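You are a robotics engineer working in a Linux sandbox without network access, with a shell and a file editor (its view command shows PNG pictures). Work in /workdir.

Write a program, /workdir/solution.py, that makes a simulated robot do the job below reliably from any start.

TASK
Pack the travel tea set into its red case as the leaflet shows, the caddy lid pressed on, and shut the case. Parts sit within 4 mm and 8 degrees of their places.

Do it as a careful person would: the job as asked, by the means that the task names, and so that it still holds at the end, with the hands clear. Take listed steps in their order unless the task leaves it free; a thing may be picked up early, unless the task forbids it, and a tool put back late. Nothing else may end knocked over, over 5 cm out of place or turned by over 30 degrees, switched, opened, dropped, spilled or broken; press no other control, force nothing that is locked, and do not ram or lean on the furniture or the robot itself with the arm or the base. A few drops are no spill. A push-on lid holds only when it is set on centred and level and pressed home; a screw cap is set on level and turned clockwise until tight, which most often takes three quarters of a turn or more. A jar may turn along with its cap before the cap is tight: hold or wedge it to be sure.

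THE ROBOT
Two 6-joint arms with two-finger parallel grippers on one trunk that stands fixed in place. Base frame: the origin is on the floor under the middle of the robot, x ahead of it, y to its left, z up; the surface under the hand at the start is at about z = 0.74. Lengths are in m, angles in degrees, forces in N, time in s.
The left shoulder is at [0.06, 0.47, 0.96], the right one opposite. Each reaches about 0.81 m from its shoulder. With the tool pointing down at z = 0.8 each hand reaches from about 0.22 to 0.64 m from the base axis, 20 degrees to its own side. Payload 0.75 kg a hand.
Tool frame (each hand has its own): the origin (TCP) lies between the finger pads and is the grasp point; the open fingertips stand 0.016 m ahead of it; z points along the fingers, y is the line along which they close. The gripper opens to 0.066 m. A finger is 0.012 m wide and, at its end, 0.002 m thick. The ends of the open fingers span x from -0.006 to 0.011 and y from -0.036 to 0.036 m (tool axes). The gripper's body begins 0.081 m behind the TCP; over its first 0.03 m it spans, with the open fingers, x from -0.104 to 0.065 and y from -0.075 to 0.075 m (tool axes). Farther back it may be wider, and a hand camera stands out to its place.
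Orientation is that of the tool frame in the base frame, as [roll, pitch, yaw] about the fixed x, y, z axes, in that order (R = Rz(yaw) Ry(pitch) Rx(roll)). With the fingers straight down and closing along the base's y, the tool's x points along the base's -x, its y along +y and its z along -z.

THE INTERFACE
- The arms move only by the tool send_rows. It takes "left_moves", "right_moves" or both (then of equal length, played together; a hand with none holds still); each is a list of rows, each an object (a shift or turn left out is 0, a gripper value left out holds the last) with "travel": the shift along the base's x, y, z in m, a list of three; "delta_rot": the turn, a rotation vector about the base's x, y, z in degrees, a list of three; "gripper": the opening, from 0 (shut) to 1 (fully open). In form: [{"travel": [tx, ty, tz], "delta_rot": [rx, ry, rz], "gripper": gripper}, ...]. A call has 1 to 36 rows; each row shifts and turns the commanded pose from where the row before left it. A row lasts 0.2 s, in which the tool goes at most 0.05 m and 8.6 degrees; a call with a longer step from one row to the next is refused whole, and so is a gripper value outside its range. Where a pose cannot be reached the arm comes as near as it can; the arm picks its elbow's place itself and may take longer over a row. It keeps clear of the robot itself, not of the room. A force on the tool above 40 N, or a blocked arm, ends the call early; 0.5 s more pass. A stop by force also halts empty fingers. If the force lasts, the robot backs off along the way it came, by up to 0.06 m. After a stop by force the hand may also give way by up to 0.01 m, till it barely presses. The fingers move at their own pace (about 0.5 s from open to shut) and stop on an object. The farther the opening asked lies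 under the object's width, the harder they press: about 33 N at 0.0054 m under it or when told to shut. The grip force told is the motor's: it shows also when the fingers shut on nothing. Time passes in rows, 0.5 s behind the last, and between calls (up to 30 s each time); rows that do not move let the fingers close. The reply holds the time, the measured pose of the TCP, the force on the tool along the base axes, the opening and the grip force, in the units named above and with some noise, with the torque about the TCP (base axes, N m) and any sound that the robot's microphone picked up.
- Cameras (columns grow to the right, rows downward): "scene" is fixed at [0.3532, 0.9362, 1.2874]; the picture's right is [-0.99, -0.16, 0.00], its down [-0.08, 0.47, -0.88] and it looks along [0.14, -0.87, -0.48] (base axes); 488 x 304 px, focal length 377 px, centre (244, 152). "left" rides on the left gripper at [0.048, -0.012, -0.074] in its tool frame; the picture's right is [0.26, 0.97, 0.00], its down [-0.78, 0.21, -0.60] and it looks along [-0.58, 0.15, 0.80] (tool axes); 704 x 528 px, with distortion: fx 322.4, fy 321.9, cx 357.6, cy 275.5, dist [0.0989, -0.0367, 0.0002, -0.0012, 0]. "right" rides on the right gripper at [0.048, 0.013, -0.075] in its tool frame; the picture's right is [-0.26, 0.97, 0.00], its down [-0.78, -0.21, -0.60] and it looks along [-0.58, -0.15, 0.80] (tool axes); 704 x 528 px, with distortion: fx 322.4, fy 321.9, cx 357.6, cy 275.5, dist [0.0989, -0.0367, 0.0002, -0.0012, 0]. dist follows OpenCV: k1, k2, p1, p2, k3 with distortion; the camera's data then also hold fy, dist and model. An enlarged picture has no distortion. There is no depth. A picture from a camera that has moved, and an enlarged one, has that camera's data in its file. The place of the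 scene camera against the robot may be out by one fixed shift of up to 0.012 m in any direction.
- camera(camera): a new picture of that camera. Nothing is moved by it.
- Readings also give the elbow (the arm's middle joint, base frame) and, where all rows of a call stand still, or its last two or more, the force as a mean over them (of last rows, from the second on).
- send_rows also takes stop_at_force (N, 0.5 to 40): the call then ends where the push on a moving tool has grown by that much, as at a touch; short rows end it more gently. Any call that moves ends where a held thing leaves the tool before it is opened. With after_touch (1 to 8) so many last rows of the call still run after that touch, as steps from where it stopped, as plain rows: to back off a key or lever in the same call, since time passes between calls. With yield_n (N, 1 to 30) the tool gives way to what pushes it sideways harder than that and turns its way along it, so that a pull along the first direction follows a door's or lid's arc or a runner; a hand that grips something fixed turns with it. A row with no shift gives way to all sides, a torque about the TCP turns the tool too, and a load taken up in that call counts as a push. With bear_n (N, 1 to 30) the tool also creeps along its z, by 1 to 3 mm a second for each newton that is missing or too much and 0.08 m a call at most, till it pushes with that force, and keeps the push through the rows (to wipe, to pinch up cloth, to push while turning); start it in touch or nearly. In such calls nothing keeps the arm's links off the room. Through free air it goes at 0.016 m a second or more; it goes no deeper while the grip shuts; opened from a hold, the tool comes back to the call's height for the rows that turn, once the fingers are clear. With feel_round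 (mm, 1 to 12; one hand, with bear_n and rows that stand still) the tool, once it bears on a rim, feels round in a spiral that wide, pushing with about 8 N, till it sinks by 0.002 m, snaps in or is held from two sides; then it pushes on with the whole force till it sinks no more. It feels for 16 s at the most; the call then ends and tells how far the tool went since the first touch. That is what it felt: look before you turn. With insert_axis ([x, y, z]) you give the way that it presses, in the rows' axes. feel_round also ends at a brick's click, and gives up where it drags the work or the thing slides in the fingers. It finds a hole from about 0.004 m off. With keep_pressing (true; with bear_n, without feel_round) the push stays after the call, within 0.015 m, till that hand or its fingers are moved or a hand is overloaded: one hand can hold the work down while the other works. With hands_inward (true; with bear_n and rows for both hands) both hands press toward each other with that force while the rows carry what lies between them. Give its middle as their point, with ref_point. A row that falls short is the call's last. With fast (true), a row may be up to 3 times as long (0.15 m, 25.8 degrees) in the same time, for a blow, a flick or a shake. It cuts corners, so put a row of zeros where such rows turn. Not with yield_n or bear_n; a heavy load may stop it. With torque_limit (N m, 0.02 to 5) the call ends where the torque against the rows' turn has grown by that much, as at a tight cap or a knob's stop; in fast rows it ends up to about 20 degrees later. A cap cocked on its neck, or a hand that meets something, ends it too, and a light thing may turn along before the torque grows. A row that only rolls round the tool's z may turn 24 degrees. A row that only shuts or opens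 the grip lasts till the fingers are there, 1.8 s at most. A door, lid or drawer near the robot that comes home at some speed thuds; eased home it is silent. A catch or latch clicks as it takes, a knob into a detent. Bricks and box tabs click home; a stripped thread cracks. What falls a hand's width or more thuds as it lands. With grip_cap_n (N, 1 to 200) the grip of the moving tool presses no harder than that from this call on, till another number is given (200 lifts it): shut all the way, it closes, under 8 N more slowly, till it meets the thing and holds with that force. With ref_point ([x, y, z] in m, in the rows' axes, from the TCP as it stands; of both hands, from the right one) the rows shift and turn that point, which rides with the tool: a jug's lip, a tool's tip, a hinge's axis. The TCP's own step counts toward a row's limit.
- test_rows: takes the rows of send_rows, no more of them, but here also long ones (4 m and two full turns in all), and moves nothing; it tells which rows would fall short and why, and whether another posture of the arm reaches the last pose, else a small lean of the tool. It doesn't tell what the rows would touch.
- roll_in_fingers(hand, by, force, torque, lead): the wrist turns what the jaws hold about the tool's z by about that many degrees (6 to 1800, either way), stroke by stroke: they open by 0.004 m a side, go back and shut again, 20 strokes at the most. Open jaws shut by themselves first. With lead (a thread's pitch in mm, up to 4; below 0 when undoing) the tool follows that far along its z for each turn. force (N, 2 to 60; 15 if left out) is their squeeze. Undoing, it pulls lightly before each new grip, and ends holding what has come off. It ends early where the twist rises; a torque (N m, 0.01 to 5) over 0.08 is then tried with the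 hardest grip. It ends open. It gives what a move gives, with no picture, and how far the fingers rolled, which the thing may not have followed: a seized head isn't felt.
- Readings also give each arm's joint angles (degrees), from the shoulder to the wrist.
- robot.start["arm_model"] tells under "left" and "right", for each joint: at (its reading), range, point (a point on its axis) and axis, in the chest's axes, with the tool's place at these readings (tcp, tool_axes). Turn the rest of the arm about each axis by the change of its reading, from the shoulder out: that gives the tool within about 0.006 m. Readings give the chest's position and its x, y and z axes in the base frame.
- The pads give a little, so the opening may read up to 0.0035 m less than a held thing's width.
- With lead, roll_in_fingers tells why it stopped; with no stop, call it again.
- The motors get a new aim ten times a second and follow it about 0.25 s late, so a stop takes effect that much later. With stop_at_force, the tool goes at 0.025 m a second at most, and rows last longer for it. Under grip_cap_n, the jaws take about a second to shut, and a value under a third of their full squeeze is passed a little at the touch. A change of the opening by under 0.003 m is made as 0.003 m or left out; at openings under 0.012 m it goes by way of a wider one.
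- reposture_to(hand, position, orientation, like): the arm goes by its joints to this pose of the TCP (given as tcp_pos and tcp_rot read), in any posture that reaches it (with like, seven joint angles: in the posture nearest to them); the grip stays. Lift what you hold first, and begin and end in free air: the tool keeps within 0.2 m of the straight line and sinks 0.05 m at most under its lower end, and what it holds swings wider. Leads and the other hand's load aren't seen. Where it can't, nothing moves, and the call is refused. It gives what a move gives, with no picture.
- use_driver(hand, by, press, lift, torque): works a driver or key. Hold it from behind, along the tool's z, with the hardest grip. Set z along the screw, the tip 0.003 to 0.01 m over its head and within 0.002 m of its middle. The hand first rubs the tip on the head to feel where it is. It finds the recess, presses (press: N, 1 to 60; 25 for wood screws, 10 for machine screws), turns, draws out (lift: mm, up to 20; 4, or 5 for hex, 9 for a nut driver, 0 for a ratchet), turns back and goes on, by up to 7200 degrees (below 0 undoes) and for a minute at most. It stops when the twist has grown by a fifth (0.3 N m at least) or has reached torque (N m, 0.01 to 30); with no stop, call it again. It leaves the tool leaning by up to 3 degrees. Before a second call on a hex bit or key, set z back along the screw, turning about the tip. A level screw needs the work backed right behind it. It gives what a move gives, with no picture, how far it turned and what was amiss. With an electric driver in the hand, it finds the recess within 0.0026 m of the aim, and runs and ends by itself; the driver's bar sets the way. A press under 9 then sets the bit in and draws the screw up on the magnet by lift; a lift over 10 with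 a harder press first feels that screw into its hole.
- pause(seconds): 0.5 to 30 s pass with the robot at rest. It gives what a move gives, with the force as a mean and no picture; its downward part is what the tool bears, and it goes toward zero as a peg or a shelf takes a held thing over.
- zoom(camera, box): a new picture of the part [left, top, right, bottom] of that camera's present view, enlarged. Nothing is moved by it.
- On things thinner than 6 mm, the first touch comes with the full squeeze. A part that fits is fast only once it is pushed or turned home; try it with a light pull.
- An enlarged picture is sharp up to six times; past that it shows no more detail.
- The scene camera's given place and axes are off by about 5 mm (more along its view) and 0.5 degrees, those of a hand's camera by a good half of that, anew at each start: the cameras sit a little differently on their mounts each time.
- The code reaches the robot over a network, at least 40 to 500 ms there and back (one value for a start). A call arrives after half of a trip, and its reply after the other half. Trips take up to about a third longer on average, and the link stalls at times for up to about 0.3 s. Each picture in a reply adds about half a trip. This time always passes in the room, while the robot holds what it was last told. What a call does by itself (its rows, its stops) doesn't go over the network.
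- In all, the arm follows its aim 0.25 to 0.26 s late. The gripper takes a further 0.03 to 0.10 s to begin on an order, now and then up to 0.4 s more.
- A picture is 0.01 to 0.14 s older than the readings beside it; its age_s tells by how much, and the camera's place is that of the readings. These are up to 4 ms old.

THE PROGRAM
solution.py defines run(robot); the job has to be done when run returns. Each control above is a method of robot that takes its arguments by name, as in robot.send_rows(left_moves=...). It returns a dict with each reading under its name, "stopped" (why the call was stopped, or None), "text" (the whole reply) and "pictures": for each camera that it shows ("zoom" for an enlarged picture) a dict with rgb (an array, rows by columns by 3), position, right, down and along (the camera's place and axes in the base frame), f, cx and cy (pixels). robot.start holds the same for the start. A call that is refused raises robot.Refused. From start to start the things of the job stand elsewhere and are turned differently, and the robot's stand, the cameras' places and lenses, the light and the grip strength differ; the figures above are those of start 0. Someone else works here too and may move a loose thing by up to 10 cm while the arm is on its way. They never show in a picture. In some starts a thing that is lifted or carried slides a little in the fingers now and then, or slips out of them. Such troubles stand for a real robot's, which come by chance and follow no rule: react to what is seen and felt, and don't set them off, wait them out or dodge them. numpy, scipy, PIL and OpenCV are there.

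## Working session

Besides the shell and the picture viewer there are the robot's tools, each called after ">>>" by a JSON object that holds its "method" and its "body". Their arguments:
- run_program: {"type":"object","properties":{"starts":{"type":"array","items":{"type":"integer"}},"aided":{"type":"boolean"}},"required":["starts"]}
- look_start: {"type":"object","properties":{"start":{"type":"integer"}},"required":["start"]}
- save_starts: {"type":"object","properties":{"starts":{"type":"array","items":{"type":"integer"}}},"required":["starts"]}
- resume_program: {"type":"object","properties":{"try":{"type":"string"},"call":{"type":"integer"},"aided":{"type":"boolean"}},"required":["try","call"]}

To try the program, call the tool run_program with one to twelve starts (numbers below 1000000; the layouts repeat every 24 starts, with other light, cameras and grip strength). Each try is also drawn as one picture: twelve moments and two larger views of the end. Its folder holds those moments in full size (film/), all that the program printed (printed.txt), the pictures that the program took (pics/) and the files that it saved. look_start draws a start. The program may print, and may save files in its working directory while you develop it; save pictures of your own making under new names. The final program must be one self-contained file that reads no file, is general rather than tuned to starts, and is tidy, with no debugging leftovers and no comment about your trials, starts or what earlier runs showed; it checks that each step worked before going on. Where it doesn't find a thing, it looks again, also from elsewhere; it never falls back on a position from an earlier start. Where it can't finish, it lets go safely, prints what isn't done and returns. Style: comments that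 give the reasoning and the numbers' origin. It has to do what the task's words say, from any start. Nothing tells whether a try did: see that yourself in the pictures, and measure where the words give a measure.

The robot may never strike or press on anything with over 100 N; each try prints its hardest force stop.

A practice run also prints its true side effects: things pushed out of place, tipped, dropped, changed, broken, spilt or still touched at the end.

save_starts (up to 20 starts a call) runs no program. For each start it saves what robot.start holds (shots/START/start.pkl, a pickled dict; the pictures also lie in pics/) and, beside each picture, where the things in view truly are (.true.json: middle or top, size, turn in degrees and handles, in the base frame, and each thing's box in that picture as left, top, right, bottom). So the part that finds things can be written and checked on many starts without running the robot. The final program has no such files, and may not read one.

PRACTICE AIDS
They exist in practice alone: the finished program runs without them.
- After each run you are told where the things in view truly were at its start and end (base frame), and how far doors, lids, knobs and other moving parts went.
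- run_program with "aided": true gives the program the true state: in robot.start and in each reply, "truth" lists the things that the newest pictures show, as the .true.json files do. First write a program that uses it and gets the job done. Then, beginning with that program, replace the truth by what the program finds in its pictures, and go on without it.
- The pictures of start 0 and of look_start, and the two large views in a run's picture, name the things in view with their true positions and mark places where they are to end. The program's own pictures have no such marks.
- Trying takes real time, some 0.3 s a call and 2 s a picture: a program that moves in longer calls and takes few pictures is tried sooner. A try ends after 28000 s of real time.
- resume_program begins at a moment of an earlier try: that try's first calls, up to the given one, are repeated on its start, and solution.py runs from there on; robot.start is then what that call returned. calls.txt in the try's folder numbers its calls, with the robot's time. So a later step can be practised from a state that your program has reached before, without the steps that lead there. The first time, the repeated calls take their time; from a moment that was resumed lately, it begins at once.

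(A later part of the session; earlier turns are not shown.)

```bash
cd /workdir; cat src/30_arm.py; cat dev/fin.py; cat dev/tro.sh; cat dev/n.sh; ls runs | tail -30
```

```text
# ---------------------------------------------------------------- the arms
# Link lengths follow from arm_model. The six angles here are: the waist's heading, the upper
# arm's pitch below level, the elbow's bend, the forearm's roll, the wrist's bend and its roll.

UPPER_ARM, FOREARM, WRIST_TO_TCP = 0.3058, 0.3000, 0.1997
FOOT_TO_SHOULDER = 0.127
TOOL_IN_WRIST = np.array([[0.0, 0, 1], [0, 1, 0], [-1, 0, 0]])
DOWN = np.diag([-1.0, 1, -1])
TIP = 16 * MM                               # the fingertips stand this far ahead of the TCP
PAD = np.array([3.9 * MM, 0, TIP])          # the middle between their edges, which are what grips
FULL_OPEN = 66 * MM
STIFFNESS = np.array([45, 260, 220, 80, 37, 10])    # N m per radian: the forces read, over the command's lead
MOST_TRIM = np.array([1.5, 1.7, 3, 1.5, 2, 1.5]) * DEG     # a greater lead would press with over 20 N on what is in the way

# The joints' ranges in those angles, less some room for corrections. The elbow and the wrist
# also stay off straight, where a small move of the tool needs a large one of the joints.
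JOINT_LOW = np.array([-150, -150, 18, -120, 16, -168]) * DEG
JOINT_HIGH = np.array([150, -9.7, 150, 120, 122, 168]) * DEG

# What calibration finds for an arm, with the spread expected of it: the joints' zeros,
# the shift and tilt of the arm's foot, the shift and turn of the camera on its mount.
ERROR_SPREAD = np.r_[np.array([1.5, 0.7, 0.7, 3, 2, 3]) * DEG,
                     1.5 * MM, 1.5 * MM, 0.5 * MM, 0.4 * DEG, 0.4 * DEG, 0.01 * DEG,
                     [3.5 * MM] * 3, [0.3 * DEG] * 3]


def lags(joints):
    """How far the command leads the joints: to carry the arm, and for friction whichever way they move.

    At the shoulder both grow with the wrist's distance. The figures are means over many moves.
    """
    reach = UPPER_ARM * np.cos(joints[1]) + FOREARM * np.cos(joints[1] + joints[2])
    return np.array([0, -2.4 * reach, -0.7, 0, 0.25, 0]) * DEG, np.array([0.1, 1.7 * reach, 0.35, 0.15, 0.1, 0]) * DEG


def tool_rotation(heading, tilt=0.0, lean=0.0):
    """Fingers down, swung toward the heading by tilt (about their closing line), then sideways by lean."""
    return turn('z', heading) @ turn('x', lean) @ turn('y', -np.asarray(tilt)) @ DOWN


def finger_corners(opening, side, levels):
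    """Corners of one finger's cross-sections, at the given distances behind its tip."""
    levels = np.asarray(levels) * MM
    steps = np.array([0, 56, 66, 74, 90]) * MM

    def taper(*values):
        return np.interp(levels, steps, values) * MM

    xs = taper(-1.2, -21.3, -24, -24, -20), taper(8.9, 27.3, 31, 28, 20)
    ys = taper(0, 5.3, 5.3, 5.3, 5.3), taper(2.5, 24, 26, 26, 26)
    return np.concatenate([np.c_[x, side * (opening / 2 + y), TIP - levels] for x in xs for y in ys])


def hand_balls(opening):
    """The hand as balls (x, y, z, radius) in the tool's frame, measured in side views."""
    balls = []
    for side in (-1, 1):
        corners = finger_corners(opening, side, (0, 9, 19, 30, 43, 56, 70)).reshape(4, -1, 3)
        points = np.concatenate([*corners, (corners[1] + corners[3]) / 2])
        balls.append(np.c_[points, np.zeros(len(points))])
    rail = grid((-16, 12), span(63, 21), (-87,), (18,))
    housing = grid((-90, -66, -42), (-7, 7), (-118,), (22,))
    others = np.array([(55, 13, -84, 14), (55, -13, -84, 14), (36, 0, -88, 16),
                       (-6, 0, -125, 34), (0, 0, -157, 34), (0, 0, -195, 30)])
    return np.concatenate(balls + [rail * MM, housing * MM, others * MM])


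class Arm:
    """One arm: its calibrated geometry, and moves that allow for the joints' friction."""

    def __init__(self, robot, side):
        self.robot, self.side = robot, side
        self.outward = 1 if side == 'left' else -1
        start = robot.start
        self.shoulder = np.add(start['arm_model'][side]['point'][1], start['chest position'])
        self.errors = np.zeros(len(ERROR_SPREAD))
        self.read(start)
        self.mount = inverse(self.tool) @ camera_pose(start['pictures'][side])
        self.lens = Lens(start['pictures'][side])
        self.white = np.zeros(3)            # the logarithms of the foam's colour in this camera
        self.trim = np.zeros(6)             # what the command's lead was last seen to lack
        self.aim = self.resting(self.joints)    # the commanded pose, as joint angles
        self.held = None                    # the part in the fingers,
        self.hold = None                    # its pose in the tool's frame,
        self.width = 0.0                    # and its width where it is held
        self.heard = ''                     # the sounds during its moves

    # -- geometry; errors = 0 gives the poses that the robot reads and is commanded in

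    def root(self, errors):
        foot = frame(self.shoulder - FOOT_TO_SHOULDER * UP)
        return foot @ small_move(errors[6:12]) @ frame(FOOT_TO_SHOULDER * UP)

    def links(self, joints, errors):
        """Poses of the forearm, at the elbow, and of the tool."""
        q = np.moveaxis(joints + errors[:6], -1, 0)
        upper = turn('z', q[0]) @ turn('y', q[1])
        forearm = self.root(errors) @ frame(UPPER_ARM * upper[..., 0], upper @ turn('y', q[2]))
        wrist = turn('x', q[3]) @ turn('y', q[4]) @ turn('x', q[5]) @ TOOL_IN_WRIST
        return forearm, forearm @ frame([FOREARM, 0, 0] + WRIST_TO_TCP * wrist[..., 2], wrist)

    def joints_for(self, tool, errors=None):
        """Joint angles, elbow up, for tool poses. Out of reach, the elbow comes out straight."""
        errors = self.errors if errors is None else errors
        tool = inverse(self.root(errors)) @ tool
        x, y, z = np.moveaxis(tool[..., :3, 3] - WRIST_TO_TCP * tool[..., :3, 2], -1, 0)
        far = np.clip(np.sqrt(x * x + y * y + z * z), 0.05, UPPER_ARM + FOREARM - 1e-6)
        waist = np.arctan2(y, x)
        pitch = -np.arctan2(z, np.hypot(x, y)) - np.arccos(
            (UPPER_ARM ** 2 + far ** 2 - FOREARM ** 2) / (2 * UPPER_ARM * far))
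        elbow = np.arccos((far ** 2 - UPPER_ARM ** 2 - FOREARM ** 2) / (2 * UPPER_ARM * FOREARM))
        w = turn('y', -pitch - elbow) @ turn('z', -waist) @ tool[..., :3, :3] @ TOOL_IN_WRIST.T
        return np.stack([waist, pitch, elbow, np.arctan2(w[..., 1, 0], -w[..., 2, 0]),
                         np.arccos(np.clip(w[..., 0, 0], -1, 1)),
                         np.arctan2(w[..., 0, 1], w[..., 0, 2])], -1) - errors[:6]

    def leeway(self, tools):
        """How far the tightest joint stays from its limit; below zero a pose is out of reach."""
        joints = self.joints_for(tools)
        return np.minimum(joints - JOINT_LOW, JOINT_HIGH - joints).min(-1)

    def eye_at(self, joints, errors):
        """The camera's pose: x to the picture's right, y down, z along the view."""
        mount = frame(errors[12:15]) @ self.mount @ small_move(np.r_[0, 0, 0, errors[15:18]])
        return self.links(joints, errors)[1] @ mount

    @property
    def tool(self):
        return self.links(self.joints, self.errors)[1]

    @property
    def eye(self):
        return self.eye_at(self.joints, self.errors)

    def clearance(self, tools, solids, opening, loaded=False):
        """For each tool pose, the least gap to the solids from hand and forearm, and if loaded from what is held."""
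        balls = hand_balls(opening)
        if loaded and self.held:
            load = self.held.corners(np.eye(4))
            if self.held.is_bar:            # a small part would fit between its ends
                load = np.r_[load, load * (0.4, 1, 1)]
            balls = np.r_[balls, np.c_[carry(self.hold, load), np.zeros(len(load))]]
        along = grid(np.linspace(0, FOREARM, 11), (0,), (0,))
        forearm = self.links(self.joints_for(tools), self.errors)[0]
        points = np.concatenate([carry(tools, balls[:, :3]), carry(forearm, along)], 1)
        radii = np.r_[balls[:, 3], np.full(len(along), 28 * MM)]
        gaps = np.full(points.shape[:2], 0.05)      # more room than this is of no interest
        sizes = np.broadcast_to(radii, gaps.shape)
        for solid in solids:
            corners = solid.corners()
            near = np.all((points > corners.min(0) - 0.085) & (points < corners.max(0) + 0.085), -1)
            gaps[near] = np.minimum(gaps[near], solid.distance(points[near]) - sizes[near])
        # Only fingers and load may come down to the table.
        body = radii > 0
        return np.minimum(gaps.min(1), (points[:, body, 2] - radii[body]).min(1) - TABLE)

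    # -- motion

    def read(self, reply):
        rotation = Rotation.from_euler('xyz', reply[self.side + '_tcp_rot'], degrees=True).as_matrix()
        self.joints = self.joints_for(frame(reply[self.side + '_tcp_pos'], rotation), 0 * self.errors)
        self.opening = reply[self.side + '_opening']
        self.squeeze = reply[self.side + '_finger_force']
        self.force = np.array(reply[self.side + '_force'])  #DEV

    def resting(self, joints):
        """The command under which the joints stay at these angles."""
        return joints + lags(joints)[0] + self.trim

    def send(self, aims, opening=None, pace=1.0, **options):
        """Commands the joint angles in turn."""
        poses = self.links(np.array([self.aim, *aims]), 0 * self.errors)[1]
        rows = []
        for before, after in zip(poses, poses[1:]):
            travel = after[:3, 3] - before[:3, 3]
            swing = Rotation.from_matrix(after[:3, :3] @ before[:3, :3].T).as_rotvec(degrees=True)
            count = int(max(norm(travel) / 0.049, norm(swing) / 8.5) / pace) + 1   # a row's limits
            rows += [{'travel': (travel / count).tolist(), 'delta_rot': (swing / count).tolist()}
                     for _ in range(count)]
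        if opening is not None:
            rows[0]['gripper'] = float(np.clip(opening / FULL_OPEN, 0, 1))
        for first in range(0, len(rows), 36):
            try:
                reply = self.robot.send_rows(**{self.side + '_moves': rows[first:first + 36]}, **options)
            except self.robot.Refused as refusal:
                raise Trouble(f'the {self.side} arm refused a move: {refusal}') from None
            self.read(reply)
            self.heard += ''.join(line for line in reply['text'].splitlines() if line.startswith('heard'))
            if reply['stopped'] or 'out of reach' in reply['text']:
                # A stop makes the measured pose the command, and the arm has sagged some way since.
                self.trim = np.zeros(6)
                self.aim = self.joints + (0.5 if reply['stopped'] else 1) * lags(self.joints)[0]
                raise Trouble(f'the {self.side} arm: {reply["stopped"] or "fell short"}')
        self.aim = np.array(aims[-1])

    def drive(self, path, opening=None, pace=1.0, free=True, **options):
        """Takes the joints through a list of angles; free says that the move ends out of touch.

        Each joint is commanded ahead by its friction's lag. That lead is taken back at the end,
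        or the joint would creep on for seconds.
        """
        last, way, aims = self.joints, np.zeros(6), []
        for joints in path:
            moves = np.abs(joints - last) > 0.02 * DEG
            way, last = np.where(moves, np.sign(joints - last), way), np.where(moves, joints, last)
            aims.append(self.resting(joints) + way * lags(joints)[1])
        self.send(aims + [aims[-1], aims[-1], self.resting(path[-1])], opening, pace, **options)
        if free:
            self.trim = np.clip(self.trim + np.clip(path[-1] - self.joints, -DEG, DEG), -MOST_TRIM, MOST_TRIM)

    def reckon(self):
        """Rows are relative, so the commanded pose is only reckoned. A trim that lasts shows the error in that."""
        self.aim, self.trim = self.aim - 0.3 * self.trim, 0.7 * self.trim

    def follow(self, tools, opening=None, pace=1.0, free=True, **options):
        self.drive(self.joints_for(np.reshape(tools, (-1, 4, 4))), opening, pace, free, **options)

    def glide(self, tool, step=8 * MM, free=True, **options):
        """Moves in a straight line, by one step in 0.2 s."""
        self.follow(straight(self.tool, tool, step), free=free, **options)

    def place_of(self, point):
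        return carry(self.tool, np.array([point]))[0]

    def settle(self, tool, tolerance):
        """Glides to a pose, and on till the fingertips are there."""
        for _ in range(4):
            self.glide(tool)
            if norm(self.place_of(PAD) - carry(tool, PAD[None])[0]) < tolerance:
                break
        if _ > 1: note('settle', _, (self.place_of(PAD) - carry(tool, PAD[None])[0]) / MM)  #DEV

    def nudge(self, by):
        """Shifts the command itself."""
        exact = 0 * self.errors
        self.send([self.joints_for(shifted(self.links(self.aim, exact)[1], by), exact)])

    def creep(self, point, goal, step, slack, way=-UP):
        """Takes a point of the tool's frame down to the goal, or along another way, steering it after each step.

        Going one way only, the joints follow to within 1 mm. It ends early once the command has
        gone on by slack without the tool. Returns how far there is still to go.
        """
        behind = 0.0
        for _ in range(40):
            off = goal - self.place_of(point)
            left = off @ way
            TRACE.append(off)  #DEV
            if left < 0.4 * MM or behind > slack:
                break
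            onward = min(step, 0.5 * MM + 0.7 * left)
            self.nudge(onward * way + np.clip(0.6 * (off - left * way), -MM, MM))
            gone = left - (goal - self.place_of(point)) @ way
            behind = behind + onward - gone if gone < 0.5 * onward else 0.0
        trace()  #DEV
        return left

    def touch_down(self, point, goal):
        """Lowers a point of the tool's frame until it bears on something at about the goal."""
        self.creep(point, goal + 2 * MM * UP, 4 * MM, 16 * MM)
        self.creep(point, goal - 3 * MM * UP, 1.5 * MM, 2 * MM)

    def bear_down(self, joints, force):
        """Commands so far past these joint angles that the fingertips push straight down with that force."""
        tools = self.links(joints + np.r_[np.zeros((1, 6)), 1e-4 * np.eye(6)], self.errors)[1]
        heights = carry(tools, PAD[None])[:, 0, 2]
        self.send([self.resting(joints) + force * (heights[0] - heights[1:]) / 1e-4 / STIFFNESS])

    def relax(self):
        """Takes back whatever the arm presses with."""
        self.send([self.resting(self.joints)])

    def set_fingers(self, opening, **options):
        self.send([self.aim, self.aim], opening, **options)
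# fin.py RUN... : the last true pose of each part against its place (aided runs)
from snap import *
for f in [f for r in sys.argv[1:] for f in sorted(glob.glob(f'/workdir/runs/{r}_start*'))]:
    st,L,K=pickle.load(open(f+'/log.pkl','rb'));parts=tea_set();res={};case=None;lid=None
    for n,k,o in L:
        T=o.get('truth',[]);tc=[t for t in T if t['name']=='tea case']
        if tc:case=upright((*tc[0]['centre'][:2],.77),tc[0]['yaw']*DEG)
        if case is None:continue
        for t in T:
            if t['name'] not in KIND:continue
            c=upright(t['centre'],t['yaw']*DEG)@frame((0,{'clay teapot':.007,'porcelain jug':.005}.get(t['name'],0),0))
            p=min((p for p in parts if p.kind==KIND[t['name']]),key=lambda p:norm((p.seat(case)-c)[:2,3]))
            off=inverse(p.seat(case))@c;d=norm(off[:3,3]-p.height/2*UP)/MM
            if d<25 or p.kind!='cup':res[p.name]=(d,np.hypot(t.get('tilt',0),wrap(yaw_of(off),p.period)/DEG if p.period else 0))
    a=max(res,key=lambda n:res[n][0]);b=max(res,key=lambda n:res[n][1]);N=open(f+'/notes.txt').read()
    P(f[14:17]+'_'+f[23:],len(res),'parts; worst %s %.1f mm, %s %.0f deg'%(a,res[a][0],b,res[b][1]),'calls',len(L),*re.findall(r'SOUND.*?(snap|click|thud|crack)',N),'takes',N.count('] plan '),'troubles',N.count('Trouble'))
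#!/bin/bash
# tro.sh RUN : troubles per start, repeated ones folded
for d in /workdir/runs/$1_start*; do echo "--- $(basename $d) $(grep real $d/notes.txt)"; grep -E "PRINT" $d/notes.txt | sed 's/PRINT //; s/Trouble: //; s/(the readings.*//; s/; the commanded.*//' | awk '{k=$1; $1=""; if($0!=p){if(n)print k0,p,"x"n; p=$0;k0=k;n=0} n++} END{print k0,p,"x"n}' | cut -c1-${2:-120}; done
#!/bin/bash
# n.sh RUN a b [pattern] : notes between calls a and b
awk -v a=$2 -v b=$3 '{k=substr($1,2)+0; if(k>=a&&k<=b)print}' /workdir/runs/$1/notes.txt | grep -E "${4:-.}" | grep -v "find \|  slid" | sed 's/  */ /g' | cut -c1-${5:-150}
030_start34
030_start35
030_start36
030_start40
030_start41
030_start42
030_start43
030_start44
030_start46
030_start47
031_start28
031_start36
031_start42
031_start46
032_start35
032_start36
033_start48
033_start49
033_start50
033_start51
033_start52
033_start53
033_start54
033_start55
033_start56
033_start57
033_start58
033_start59
034_start52
034_start54
```

```bash
cd /workdir; cat src/20_things.py
```

```text
# ---------------------------------------------------------------- the tea set
# All sizes were measured in enlarged pictures. The case's frame lies in the middle of the
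# foam's top, x to the right as the leaflet draws it and y toward the hinge.

FOAM_TOP = TABLE + 30 * MM
FOAM_HALF = np.array([150, 105]) * MM
CASE_HALF = np.array([158, 113]) * MM
HINGE = np.array([0, 114, 2]) * MM
LID_DEPTH = 82 * MM
LID_OPEN = 102 * DEG
HANDLE = np.array([0, -253, 27]) * MM       # the middle of its bar, from the hinge, lid shut

# Round holes as x, y, radius; slots as x, y, half length, half width.
HOLES = {name: np.array(size) * MM for name, size in {
    'teapot': (-98, 57.7, 28.25), 'jug': (-6, 57.7, 27.5), 'caddy': (84, 57.7, 25.7),
    'cup 1': (-108, -64.5, 24), 'cup 2': (-36, -64.5, 24),
    'cup 3': (36, -64.5, 24), 'cup 4': (108, -64.5, 24)}.items()}
SLOTS = {name: np.array(size) * MM for name, size in {
    'tongs': (-58, -4.4, 71.1, 9.05), 'scoop': (90, -4.4, 43.6, 15.05)}.items()}


def foam_outline():
    """The foam's edges, each run so that the bright foam lies to its right."""
    border = rectangle((0, 0), FOAM_HALF, 0, 12 * MM, 12 * MM)
    border[:, 1] *= -1
    return np.concatenate([circle(hole[2], 0, hole[:2], count=32) for hole in HOLES.values()]
                          + [rectangle(slot[:2], slot[2:4], 0, 6 * MM, 2 * MM) for slot in SLOTS.values()]
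                          + [border])


FOAM_OUTLINE = foam_outline()


def lid_pose(case, angle):
    return case @ frame(HINGE, turn('x', -angle))


def lid_outline():
    """The twelve edges of the lid, each facing the way of either side that it bounds."""
    half = np.r_[CASE_HALF, LID_DEPTH / 2]
    middle, axes = np.array([0, -HINGE[1], half[2]]), np.diag(half)
    return np.concatenate([line(middle + one * axes[i] + other * axes[j] - axes[3 - i - j],
                                middle + one * axes[i] + other * axes[j] + axes[3 - i - j], 12 * MM, one * axes[i])
                           for i in range(3) for j in range(3) if i != j for one in (-1, 1) for other in (-1, 1)])


def case_solids(case, angle=LID_OPEN):
    """The tray, then the hollow lid: four walls, its padded top and the handle."""
    x, y, wall, pad = CASE_HALF[0], -2 * CASE_HALF[1] - MM, 8 * MM, 58 * MM
    pieces = [((-x, y, 0), (wall - x, 0, LID_DEPTH)), ((x - wall, y, 0), (x, 0, LID_DEPTH)),
              ((-x, y, 0), (x, y + wall, LID_DEPTH)), ((-x, -wall, 0), (x, 0, LID_DEPTH)),
              ((-x, y, pad), (x, 0, LID_DEPTH)),
              (HANDLE - np.array([46, 5, 5]) * MM, HANDLE + np.array([46, 27, 5]) * MM)]
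    tray = Solid.between(case, (*-CASE_HALF, TABLE - FOAM_TOP), (*CASE_HALF, HINGE[2]))
    return [tray] + [Solid.between(lid_pose(case, angle), *piece) for piece in pieces]


# Each part's hue: the logarithms of red and of blue over green, with the foam taken as white.
HUES = {'tongs': (0.13, -0.2), 'scoop': (0.15, -0.3), 'teapot': (0.34, 0), 'basket': (-0.04, 0.16),
        'teapot lid': (0.27, 0.05), 'jug': (-0.02, 0.1), 'strainer': (0.18, -0.39), 'caddy': (-0.24, 0.02),
        'stopper': (-0.03, 0.17), 'caddy lid': (-0.19, -0.01), 'cup': (-0.23, 0.02)}

# The leaflet, an A3 sheet, leans back from its frame's x axis: half its width, its upper edge's y and z.
LEAFLET = np.array([210, 139, 263]) * MM


def leaflet_solid(pose):
    """The sheet with 1 cm to spare, and the room behind it."""
    sheet = pose @ frame((0, 0, 0), turn('x', np.arctan2(LEAFLET[2], LEAFLET[1])))
    return Solid.between(sheet, (-LEAFLET[0] - 0.01, -0.01, -0.15), (LEAFLET[0] + 0.01, norm(LEAFLET[1:]) + 0.01, 0.005))


class Part:
    """A part of the set. Its frame lies in the middle of its foot, turned like the case's once packed.

    Sizes are given in mm. shape lists stacked cylinders as (radius, top), or one bar as (half
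    length, half width, top). rings lists circles as (radius, z) or (radius, z, overhang). grip
    is the fingertips' height and the width there. The part goes on the one below, or in the foam,
    with its foot at the height rise; it is then sunk into that by depth, with that much play.
    """

    def __init__(self, name, shape, rings, grip, depth, play, below=None, rise=None, extra=()):
        self.name, self.kind, self.below = name, name.rstrip(' 1234'), below
        self.stack = below.stack if below else name
        self.shape = np.array(shape) * MM
        self.is_bar = self.shape.shape[1] == 3
        self.radius, self.half_width, self.height = self.shape[:, [0, -2, -1]].max(0)
        self.grip_z, self.width = np.array(grip) * MM
        self.depth, self.play = depth * MM, play * MM
        self.rims = [np.array(ring) * MM for ring in rings if len(ring) == 2]
        self.outline = np.concatenate([circle(ring[0] * MM, ring[1] * MM, (0, 0), *ring[2:]) for ring in rings]
                                      + list(extra))
        self.spout = None                   # its outline, if there is one
        self.period = 0.0                   # the least turn that leaves it looking the same
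        self.offset = frame((0, 0, rise * MM) if below else (*{**HOLES, **SLOTS}[name][:2], -self.depth))
        self.is_tight = False               # whether it has to be pressed home
        self.snaps = False                  # whether that can be heard
        self.pose = None                    # None while it isn't known
        self.roll = 0.0                     # how far a bar has rolled from that pose
        self.lost_at = None                 # where it was last, if it has gone from there
        self.packed = self.is_home = False
        self.standing, self.toppled = self, None        # the same part upright, and on its side if it can lie so

    def seen_at(self, pose):
        """Notes a pose. Fingers that shut on a rolled bar set it straight, so its roll is kept apart."""
        self.roll = self.is_bar * np.arctan2(pose[2, 1], pose[2, 2])
        middle = self.height / 2 * UP
        self.pose, self.lost_at = pose @ frame(middle, turn('x', -self.roll)) @ frame(-middle), None

    def solids(self, pose=None):
        pose = self.pose if pose is None else pose
        feet = np.r_[0, self.shape[:-1, -1]]
        solids = [Solid.between(pose, (-size[0], -size[-2], foot), (size[0], size[-2], size[-1]), not self.is_bar)
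                  for size, foot in zip(self.shape, feet)]
        if self.spout is not None:
            solids.append(Solid.between(pose, self.spout[:, 0].min(0), self.spout[:, 0].max(0)))
        return solids

    def edges(self, sunk=False):
        """Its outline with the spout; sunk leaves out what its seat covers."""
        outline = self.outline if self.spout is None else np.r_[self.outline, self.spout]
        return outline[outline[:, 0, 2] >= sunk * self.depth]

    def corners(self, pose):
        return np.concatenate([solid.corners() for solid in self.solids(pose)])

    def seat(self, case):
        """Where it belongs: on the part below as that was last seen, else as the leaflet has it."""
        if self.below is None:
            return case @ self.offset
        return (self.below.pose if self.below.packed else self.below.seat(case)) @ self.offset


class Toppled(Part):
    """A round part on its side, its top toward +x. It rests on the edge of its foot, and its axis slopes up."""

    def __init__(self, part, foot_radius, slope):
        vars(self).update(vars(part))
        # The standing part's frame in this one. A spout rolls to the underside.
        self.rest = (frame((-part.height / 2, 0, 0), turn('y', np.pi / 2 - slope))
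                     @ upright((-foot_radius, 0, 0), np.pi / 2))
        ends = [circle(*part.rims[0], overhang=0), circle(foot_radius, 0) * [[1], [1], [-1]]]
        ends += [circle(foot_radius, 0, overhang=slope)] * int(part.outline[:, 0, 2].min() > 2 * MM)
        self.outline = moved(np.concatenate([part.outline] + ends), self.rest)
        self.radius = self.half_width = np.hypot(part.radius, part.height / 2)
        self.height = self.outline[:, 0, 2].max()
        self.shape = np.array([(self.radius, self.height)])
        self.grip_x, _, self.grip_z = carry(self.rest, part.grip_z * UP[None])[0] - MM * UP
        self.spout, self.period, self.is_tight = None, 2 * np.pi, False


def spout_outline(reach, z, slope, length, end_radius, root_radius):
    """A spout toward -y: its end face, and both sides, which only stand out from the pot if seen from above or behind."""
    end = frame((0, -reach * MM, z * MM), turn('x', (90 - slope) * DEG))
    sides = [line(*carry(end, np.array([(side * end_radius, 0, 0), (side * root_radius, 0, -length)]) * MM),
                  1.5 * MM, end[:3, 1]) for side in (-1, 1)]
    return np.concatenate([moved(circle(end_radius * MM, 0, count=24), end)] + sides)


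def edge(start, end, facing=UP, step=4):
    return line(np.array(start) * MM, np.array(end) * MM, step * MM, facing)


def tongs_outline():
    """Two arms, 3 mm thick and 16 mm tall, joined by a block at the -x end. Its edges are rounded off."""
    end, outer, inner, top, foot = 69.8, 7.85, 5.15, 15.4, 0.6
    edges = [edge((x, -inner, top), (x, inner, top), step=1) for x in (-end, -50)]
    edges.append(edge((-end, -inner, foot), (-end, inner, foot), (-1, 0, -0.05), 1))
    for side in (-1, 1):
        outward = (0, side, -0.1)
        edges += [edge((-end, side * outer, top), (end, side * outer, top)),
                  edge((-50, side * inner, top), (end, side * inner, top)),
                  edge((-end, side * outer, foot), (end, side * outer, foot), outward),
                  edge((end, side * 6, top), (end, side * 7, top), step=0.2)]
        edges += [edge((x, side * outer, 2), (x, side * outer, 14), outward, 2) for x in (-end, end)]
    return edges


def scoop_outline():
    """Half a pipe with a 3 mm wall, open upward."""
    edges = [edge((-42.5, y, 16), (42.5, y, 16)) for y in (-14, -11, 11, 14)]
    for end in (-1, 1):
        face = frame(np.array([end * 42.5, 0, 14]) * MM, turn('y', end * np.pi / 2))
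        inner, outer = (moved(circle(radius * MM, 0, count=28), face) for radius in (11, 14))
        inner[:, 2] = UP
        edges += [ring[ring[:, 0, 2] < 15 * MM] for ring in (inner, outer)]
    return edges


def tea_set():
    """The parts, in the leaflet's order."""
    tongs = Part('tongs', [(70, 8, 16)], [], (8, 16), 7, 1.0, extra=tongs_outline())
    scoop = Part('scoop', [(42.5, 14, 16)], [], (8, 28), 7, 1.0, extra=scoop_outline())
    teapot = Part('teapot', [(27, 16), (30, 57)], [(27.2, 57.2), (23.6, 57.2), (25.3, 0, 0.25)], (35, 60), 16, 3)
    basket = Part('basket', [(22, 35), (27, 45)], [(27, 45), (20.5, 45), (27, 35.7, 0), (19.8, 1.3, 0.25)],
                  (38, 54), 35, 3, teapot, 22)
    pot_lid = Part('teapot lid', [(26, 10), (8.5, 23.5)], [(26, 10), (8.5, 23.1), (25.9, 7.3, 0), (18.4, 0.4, 1.1)],
                   (14, 17), 7, 1.4, basket, 38)
    jug = Part('jug', [(28, 66)], [(28, 66), (25, 66), (28.1, 46, 0), (28.1, 40, 0), (25, 0, 0.1)], (50, 56), 16, 2)
    strainer = Part('strainer', [(22, 14), (29, 24)], [(29, 24), (26, 24), (29, 14, 0)], (16, 58), 14, 5, jug, 52)
    caddy = Part('caddy', [(25, 48), (21.5, 60)],
                 [(21.5, 60), (19.4, 60), (25, 48, 0), (25.1, 43, 0), (25.1, 39.7, 0), (25, 0, 0)], (35, 50), 16, 0.7)
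    stopper = Part('stopper', [(21.5, 9), (7, 21)], [(21.5, 9), (6, 21), (7, 9, 0), (21.2, 6.7, 0), (18.5, 0.6, 0.5)],
                   (13, 14), 7, 0.6, caddy, 53)
    caddy_lid = Part('caddy lid', [(25, 32)], [(25.2, 30.7), (16, 32), (13, 32), (25.2, 0, 0)], (20, 50), 12, 0.4, caddy, 48)
    cups = [Part(f'cup {k}', [(22, 14), (25, 36)], [(25, 36), (22.5, 36)], (24, 48), 16, 5)
            for k in (1, 2, 3, 4)]
    teapot.spout = spout_outline(39.3, 56.3, 66, 12, 3.9, 5)
    jug.spout = spout_outline(34.1, 63.9, 55, 7, 4.4, 5.6)
    tongs.period = teapot.period = jug.period = 2 * np.pi
    scoop.period = np.pi
    stopper.is_tight = caddy_lid.is_tight = caddy_lid.snaps = True
    for part, foot_radius, slope in [(teapot, 25.3, 10), (basket, 19.8, 12), (jug, 25, 5), (caddy, 25, 0),
                                     (caddy_lid, 25.2, 0)] + [(cup, 19, 12) for cup in cups]:
        part.toppled = Toppled(part, foot_radius * MM, slope * DEG)
    return [tongs, scoop, teapot, basket, pot_lid, jug, strainer, caddy, stopper, caddy_lid, *cups]
```

```bash
cd /workdir; cat dev/devhead.py | head -80; grep -n "plan tongs" runs/033_start48/notes.txt; awk '/plan tongs/{f=1} f{print; n++} n>40{exit}' runs/033_start48/notes.txt | sed 's/  */ /g' | cut -c1-220
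```

```text
# ---- DEV ----
import pickle, time
LOG=[];NOTES=[]
def fmt(v):
    if isinstance(v,(np.ndarray,list,tuple)) and len(v) and not isinstance(v[0],str): return np.array2string(np.asarray(v,float),precision=2,suppress_small=True,separator=',',max_line_width=300).replace(' ','')
    return f'{v:.2f}' if isinstance(v,(float,np.floating)) else str(v)
def note(*a,**k):
    s=f'[{len(LOG)}] '+' '.join(map(fmt,a))+' '+' '.join(f'{n}={fmt(v)}' for n,v in k.items());NOTES.append(s)
    if globals().get('ECHO'):_print(s)
_print=print
def print(*a,**k):
    note("PRINT",*a)
    if not str(a[0]).startswith(('Trouble','A view')):_print(str(a[0])[:60])
class Recorder:
    def __init__(s,r): s._r=r;s.start=r.start;s.Refused=r.Refused
    def __getattr__(s,n):
        def call(**k):
            o=getattr(s._r,n)(**k);e=dict(o);e['pictures']={c:{a:b for a,b in p.items() if a!='rgb'} for c,p in o['pictures'].items()}
            LOG.append((n,k,e))
            if o['stopped']:note('STOPPED',o['stopped'])
            for line in o['text'].split('\n'):
                if 'sound' in line or 'heard' in line:note('SOUND',line)
            return o
        return call
def truth_of(name):
    for n,k,o in LOG[::-1]:
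        if o['pictures']: return [t for t in o.get('truth',[]) if t['name'].endswith(name)]
    return []
def dev_run(f,robot):
    t0=time.time();c0=time.process_time()
    try: f(Recorder(robot))
    finally:
        note('real',time.time()-t0,'cpu',time.process_time()-c0)
        st=dict(robot.start);st['pictures']={c:{a:b for a,b in p.items() if a!='rgb'} for c,p in st['pictures'].items()}
        pickle.dump((st,LOG,globals().get('KEEP')),open('log.pkl','wb'));open('notes.txt','w').write('\n'.join(NOTES)+'\n')
KEEP={'snap':{},'fits':[]};SC=[]
def state_of(sc):
    ix=lambda p:None if p is None else sc.parts.index(p)
    return pickle.loads(pickle.dumps(dict(case=sc.case,lid=sc.lid_angle,table=vars(sc.table),fixtures=[vars(f) for f in sc.fixtures],
      parts=[{k:v for k,v in vars(p).items() if k in('pose','packed','offset','name')} for p in sc.parts],
      arms=[{**{k:v for k,v in vars(a).items() if k not in('robot','lens')},'held':ix(a.held)} for a in sc.arms])))
def restore(sc,st):
    sc.case,sc.lid_angle=st['case'],st['lid'];sc.table=Solid(**st['table']);sc.fixtures=[Solid(**f) for f in st['fixtures']]
    for p,d in zip(sc.parts,st['parts']):p.pose,p.packed=d['pose'],d['packed']
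    for a,d in zip(sc.arms,st['arms']):vars(a).update(d);a.held=None if d['held'] is None else sc.parts[d['held']]
_si=Scene.__init__
def _sinit(s,robot): _si(s,robot);SC[:]=[s]
Scene.__init__=_sinit
_vi=View.__init__
def _vinit(s,arm):
    _vi(s,arm);s.call=len(LOG)-1
    if LOG:KEEP['snap'][s.call]=state_of(SC[0])
View.__init__=_vinit
def mark(label): KEEP['snap'][label]=state_of(SC[0]);KEEP.setdefault('marks',{})[label]=len(LOG);note('=====',label,'t',next((o['clock'] for n,k,o in LOG[::-1] if 'clock' in o),0))
def shown(label,view,outline,fit,six):
    KEEP['fits'].append((view.call,label,outline[:,0].astype('f4')[view.trace(outline,fit.pose)[2]],fit.pose,fit.hits,fit.share))
    note('  see',label,f'{fit.hits}/{fit.seen}',np.round(six/([MM]*3+[DEG]*3),1))
def resumed(cls,robot,folder,label):
    st,_,keep=pickle.load(open(f'/workdir/runs/{folder}/log.pkl','rb'))
    for p in st['pictures'].values():p['rgb']=np.zeros((528,704,3))
    now=robot.start;robot.start=robot._r.start=st;sc=cls(robot);restore(sc,keep['snap'][label])
    return sc
TRACE=[]
def trace():
    note('    low',len(TRACE),' '.join('%.1f,%.1f,%.1f'%tuple(-o/MM) for o in TRACE[-7:]));KEEP.setdefault('low',[]).append((len(LOG),np.array(TRACE)));TRACE.clear()
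71:[98] plan tongs left cost=0.95 direct=0.95 grip=[0.,-0.,0.] via=None
94:[163] plan tongs left cost=0.57 direct=0.57 grip=[0.,10.,0.] via=None
140:[304] plan tongs left cost=0.59 direct=0.59 grip=[0.,10.,0.] via=None
[98] plan tongs left cost=0.95 direct=0.95 grip=[0.,-0.,0.] via=None
[100] see tongs 139/156 [-0.9,0.4,1.6,-0.,0.1,0.1] 
[100] see stopper 94/119 [0.4,0.4,-0.5,0.,-0.,0.] 
[106] low 6 -0.4,-1.1,17.9 0.9,-1.6,14.7 2.2,-1.9,9.2 1.6,-1.2,2.4 1.5,-1.2,0.5 0.8,-0.3,-0.2 
[108] see tongs 141/156 [0.4,-0.2,-0.4,-0.,-0.1,-0.1] 
[109] opening 14.90 width 16.00 
[111] see held 115/139 [-0.1,0.1,2.5,-0.6,-1.5,0.1] 
[114] see held 118/139 [-1.4,0.6,2.1,-0.6,-0.9,0.4] 
[114] see case 103/110 [-1.1,0.1,-0.5,-0.,0.,-0.1] 
[120] low 6 0.4,1.9,3.6 0.2,1.5,3.8 0.2,0.5,4.2 1.4,-1.9,5.6 2.9,-3.9,4.5 1.4,-3.1,0.2 
[121] low 2 1.4,-3.1,5.7 -0.3,-0.7,-0.5 
[128] low 8 -1.8,-4.5,-3.5 -1.9,-4.3,-3.9 -2.5,-2.2,-4.5 -3.2,-1.1,-4.6 -3.5,-0.8,-4.6 -3.5,-0.6,-4.6 -3.0,0.1,-4.4 
[131] low 4 -3.4,1.2,2.4 -3.1,1.8,2.7 4.6,6.1,4.6 4.7,5.9,4.9 
[133] see held 117/138 [-0.1,0.1,0.1,-0.5,1.4,0.2] 
[133] see case 92/95 [-3.,-0.1,-0.,0.,0.,-0.3] 
[139] low 6 -1.4,-1.2,7.5 0.1,-1.5,7.3 0.9,-2.2,7.2 0.1,-1.0,3.5 0.2,-0.8,1.3 0.1,-0.5,0.1 
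[145] low 7 0.1,-0.5,5.6 0.4,-0.7,5.3 0.2,0.4,3.0 -0.0,0.8,2.0 -0.0,0.8,1.9 0.2,0.4,1.8 0.4,0.2,0.4 
[150] low 6 0.4,-5.3,0.4 1.0,-5.2,-1.0 -0.1,-3.3,-4.6 -0.9,-2.6,-5.7 -2.8,-1.0,-5.7 -3.3,0.2,-5.4 
[154] low 5 -3.6,1.3,2.0 -3.7,1.5,1.9 0.5,3.3,3.2 2.0,4.1,3.1 3.0,3.4,2.1 
[159] see case 175/178 [-3.1,-1.,-0.,0.,0.,-0.1] 
[163] see tongs 224/476 [-4.1,3.3,-0.,0.,0.,0.6] 
[163] see tongs 389/484 [-2.8,5.2,8.,4.,1.1,0.9] 
[163] above tongs 2.67 0.92 -89.49 [-90.] 
[163] plan tongs left cost=0.57 direct=0.57 grip=[0.,10.,0.] via=None
[165] see tongs 95/156 [-0.6,5.7,0.,0.,-0.,0.9] 
[171] low 6 -0.3,-0.4,17.6 1.4,-2.6,17.9 1.9,-4.1,15.3 1.6,-3.7,8.5 0.7,-2.5,2.8 -0.4,-1.2,-1.1 
[173] see tongs 80/156 [-0.7,6.5,0.,0.,-0.,0.8] 
[173] see tongs 137/156 [-3.4,4.5,7.2,1.1,0.2,0.9] 
[174] opening 14.90 width 16.00 
[176] see held 124/139 [-0.4,-0.3,0.7,-0.2,-0.5,0.2] 
[178] see held 131/142 [-0.,0.2,0.1,-0.8,-0.1,0.2] 
[178] see case 90/98 [0.7,-0.1,0.6,0.,-0.1,-0.] 
[182] low 4 1.5,-0.3,5.0 2.0,-1.2,4.5 1.6,-0.9,2.2 0.8,-0.5,0.2 
[189] low 8 -0.1,0.2,3.7 -0.1,-0.3,3.5 -0.2,-0.2,3.3 0.4,-0.5,3.0 0.7,-1.0,2.5 0.4,-0.6,1.3 -0.2,-0.0,-0.3 
[193] low 5 -0.2,-5.5,-0.3 -0.7,-3.1,-2.7 -0.7,-2.8,-3.3 -0.7,-2.0,-3.3 -1.1,0.4,-3.2 
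[197] low 5 -1.0,1.6,4.8 -1.0,1.6,4.8 -1.0,1.6,4.7 -0.4,0.9,4.8 0.6,-0.4,4.6 
[199] see held 136/139 [0.1,-0.4,-0.5,1.2,0.3,-0.3] 
[199] see case 80/87 [0.3,0.5,-0.6,0.,0.,0.] 
[206] low 6 -0.6,0.0,4.0 -0.4,-0.2,4.0 0.5,-1.6,4.2 0.6,-2.2,4.1 0.6,-2.2,2.7 0.2,-1.3,0.2 
[211] low 6 0.2,-1.3,5.7 -0.5,0.5,2.9 -0.5,0.6,2.7 0.5,0.5,2.5 0.8,0.7,1.3 0.7,0.6,0.4 
[216] low 6 0.7,-4.9,0.4 -0.3,-3.7,-1.8 -0.2,-3.8,-2.0 -0.4,-3.7,-2.1 -0.8,-2.1,-2.1 -0.6,-0.3,-2.2 
```

```bash
cd /workdir; for d in runs/030_start* runs/033_start*; do awk -v d=$(basename $d) '/=====/{cur=$4" "$5; if($3!="pack")cur=""} /\] plan /{t[cur]++} /see held/{h[cur]++} END{printf "%s:", d; for(k in h) if(k!="" && h[k]>2*t[k]+0) printf " %s t%d a%d;", k, t[k], h[k]-t[k]; print ""}' $d/notes.txt; done | sed 's/ t t/ t/g' | cut -c1-200
```

```text
030_start26: caddy t1 a4;
030_start32:
030_start34: teapot lid t1 a2;
030_start35: teapot t1 a2;
030_start36:
030_start40: jug t1 a2;
030_start41: teapot lid t1 a2; tongs t2 a7;
030_start42: teapot t2 a3; teapot lid t1 a5; tongs t1 a3;
030_start43:
030_start44:
030_start46: teapot t1 a2; stopper t1 a2; teapot lid t1 a2; tongs t1 a2;
030_start47: stopper t1 a2;
033_start48: jug t1 a2; stopper t3 a10; tongs t2 a8;
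033_start49: teapot t1 a2;
033_start50: caddy lid t1 a2; teapot lid t1 a2; tongs t1 a2;
033_start51: teapot lid t1 a2;
033_start52:
033_start53: caddy lid t1 a2; stopper t1 a2; teapot lid t1 a2;
033_start54: teapot lid t1 a2; tongs t1 a4;
033_start55: caddy lid t1 a2;
033_start56: teapot t1 a3; teapot lid t1 a2; cup 2 t1 a2;
033_start57: stopper t2 a3; basket t1 a2;
033_start58:
033_start59: tongs t2 a3;
```

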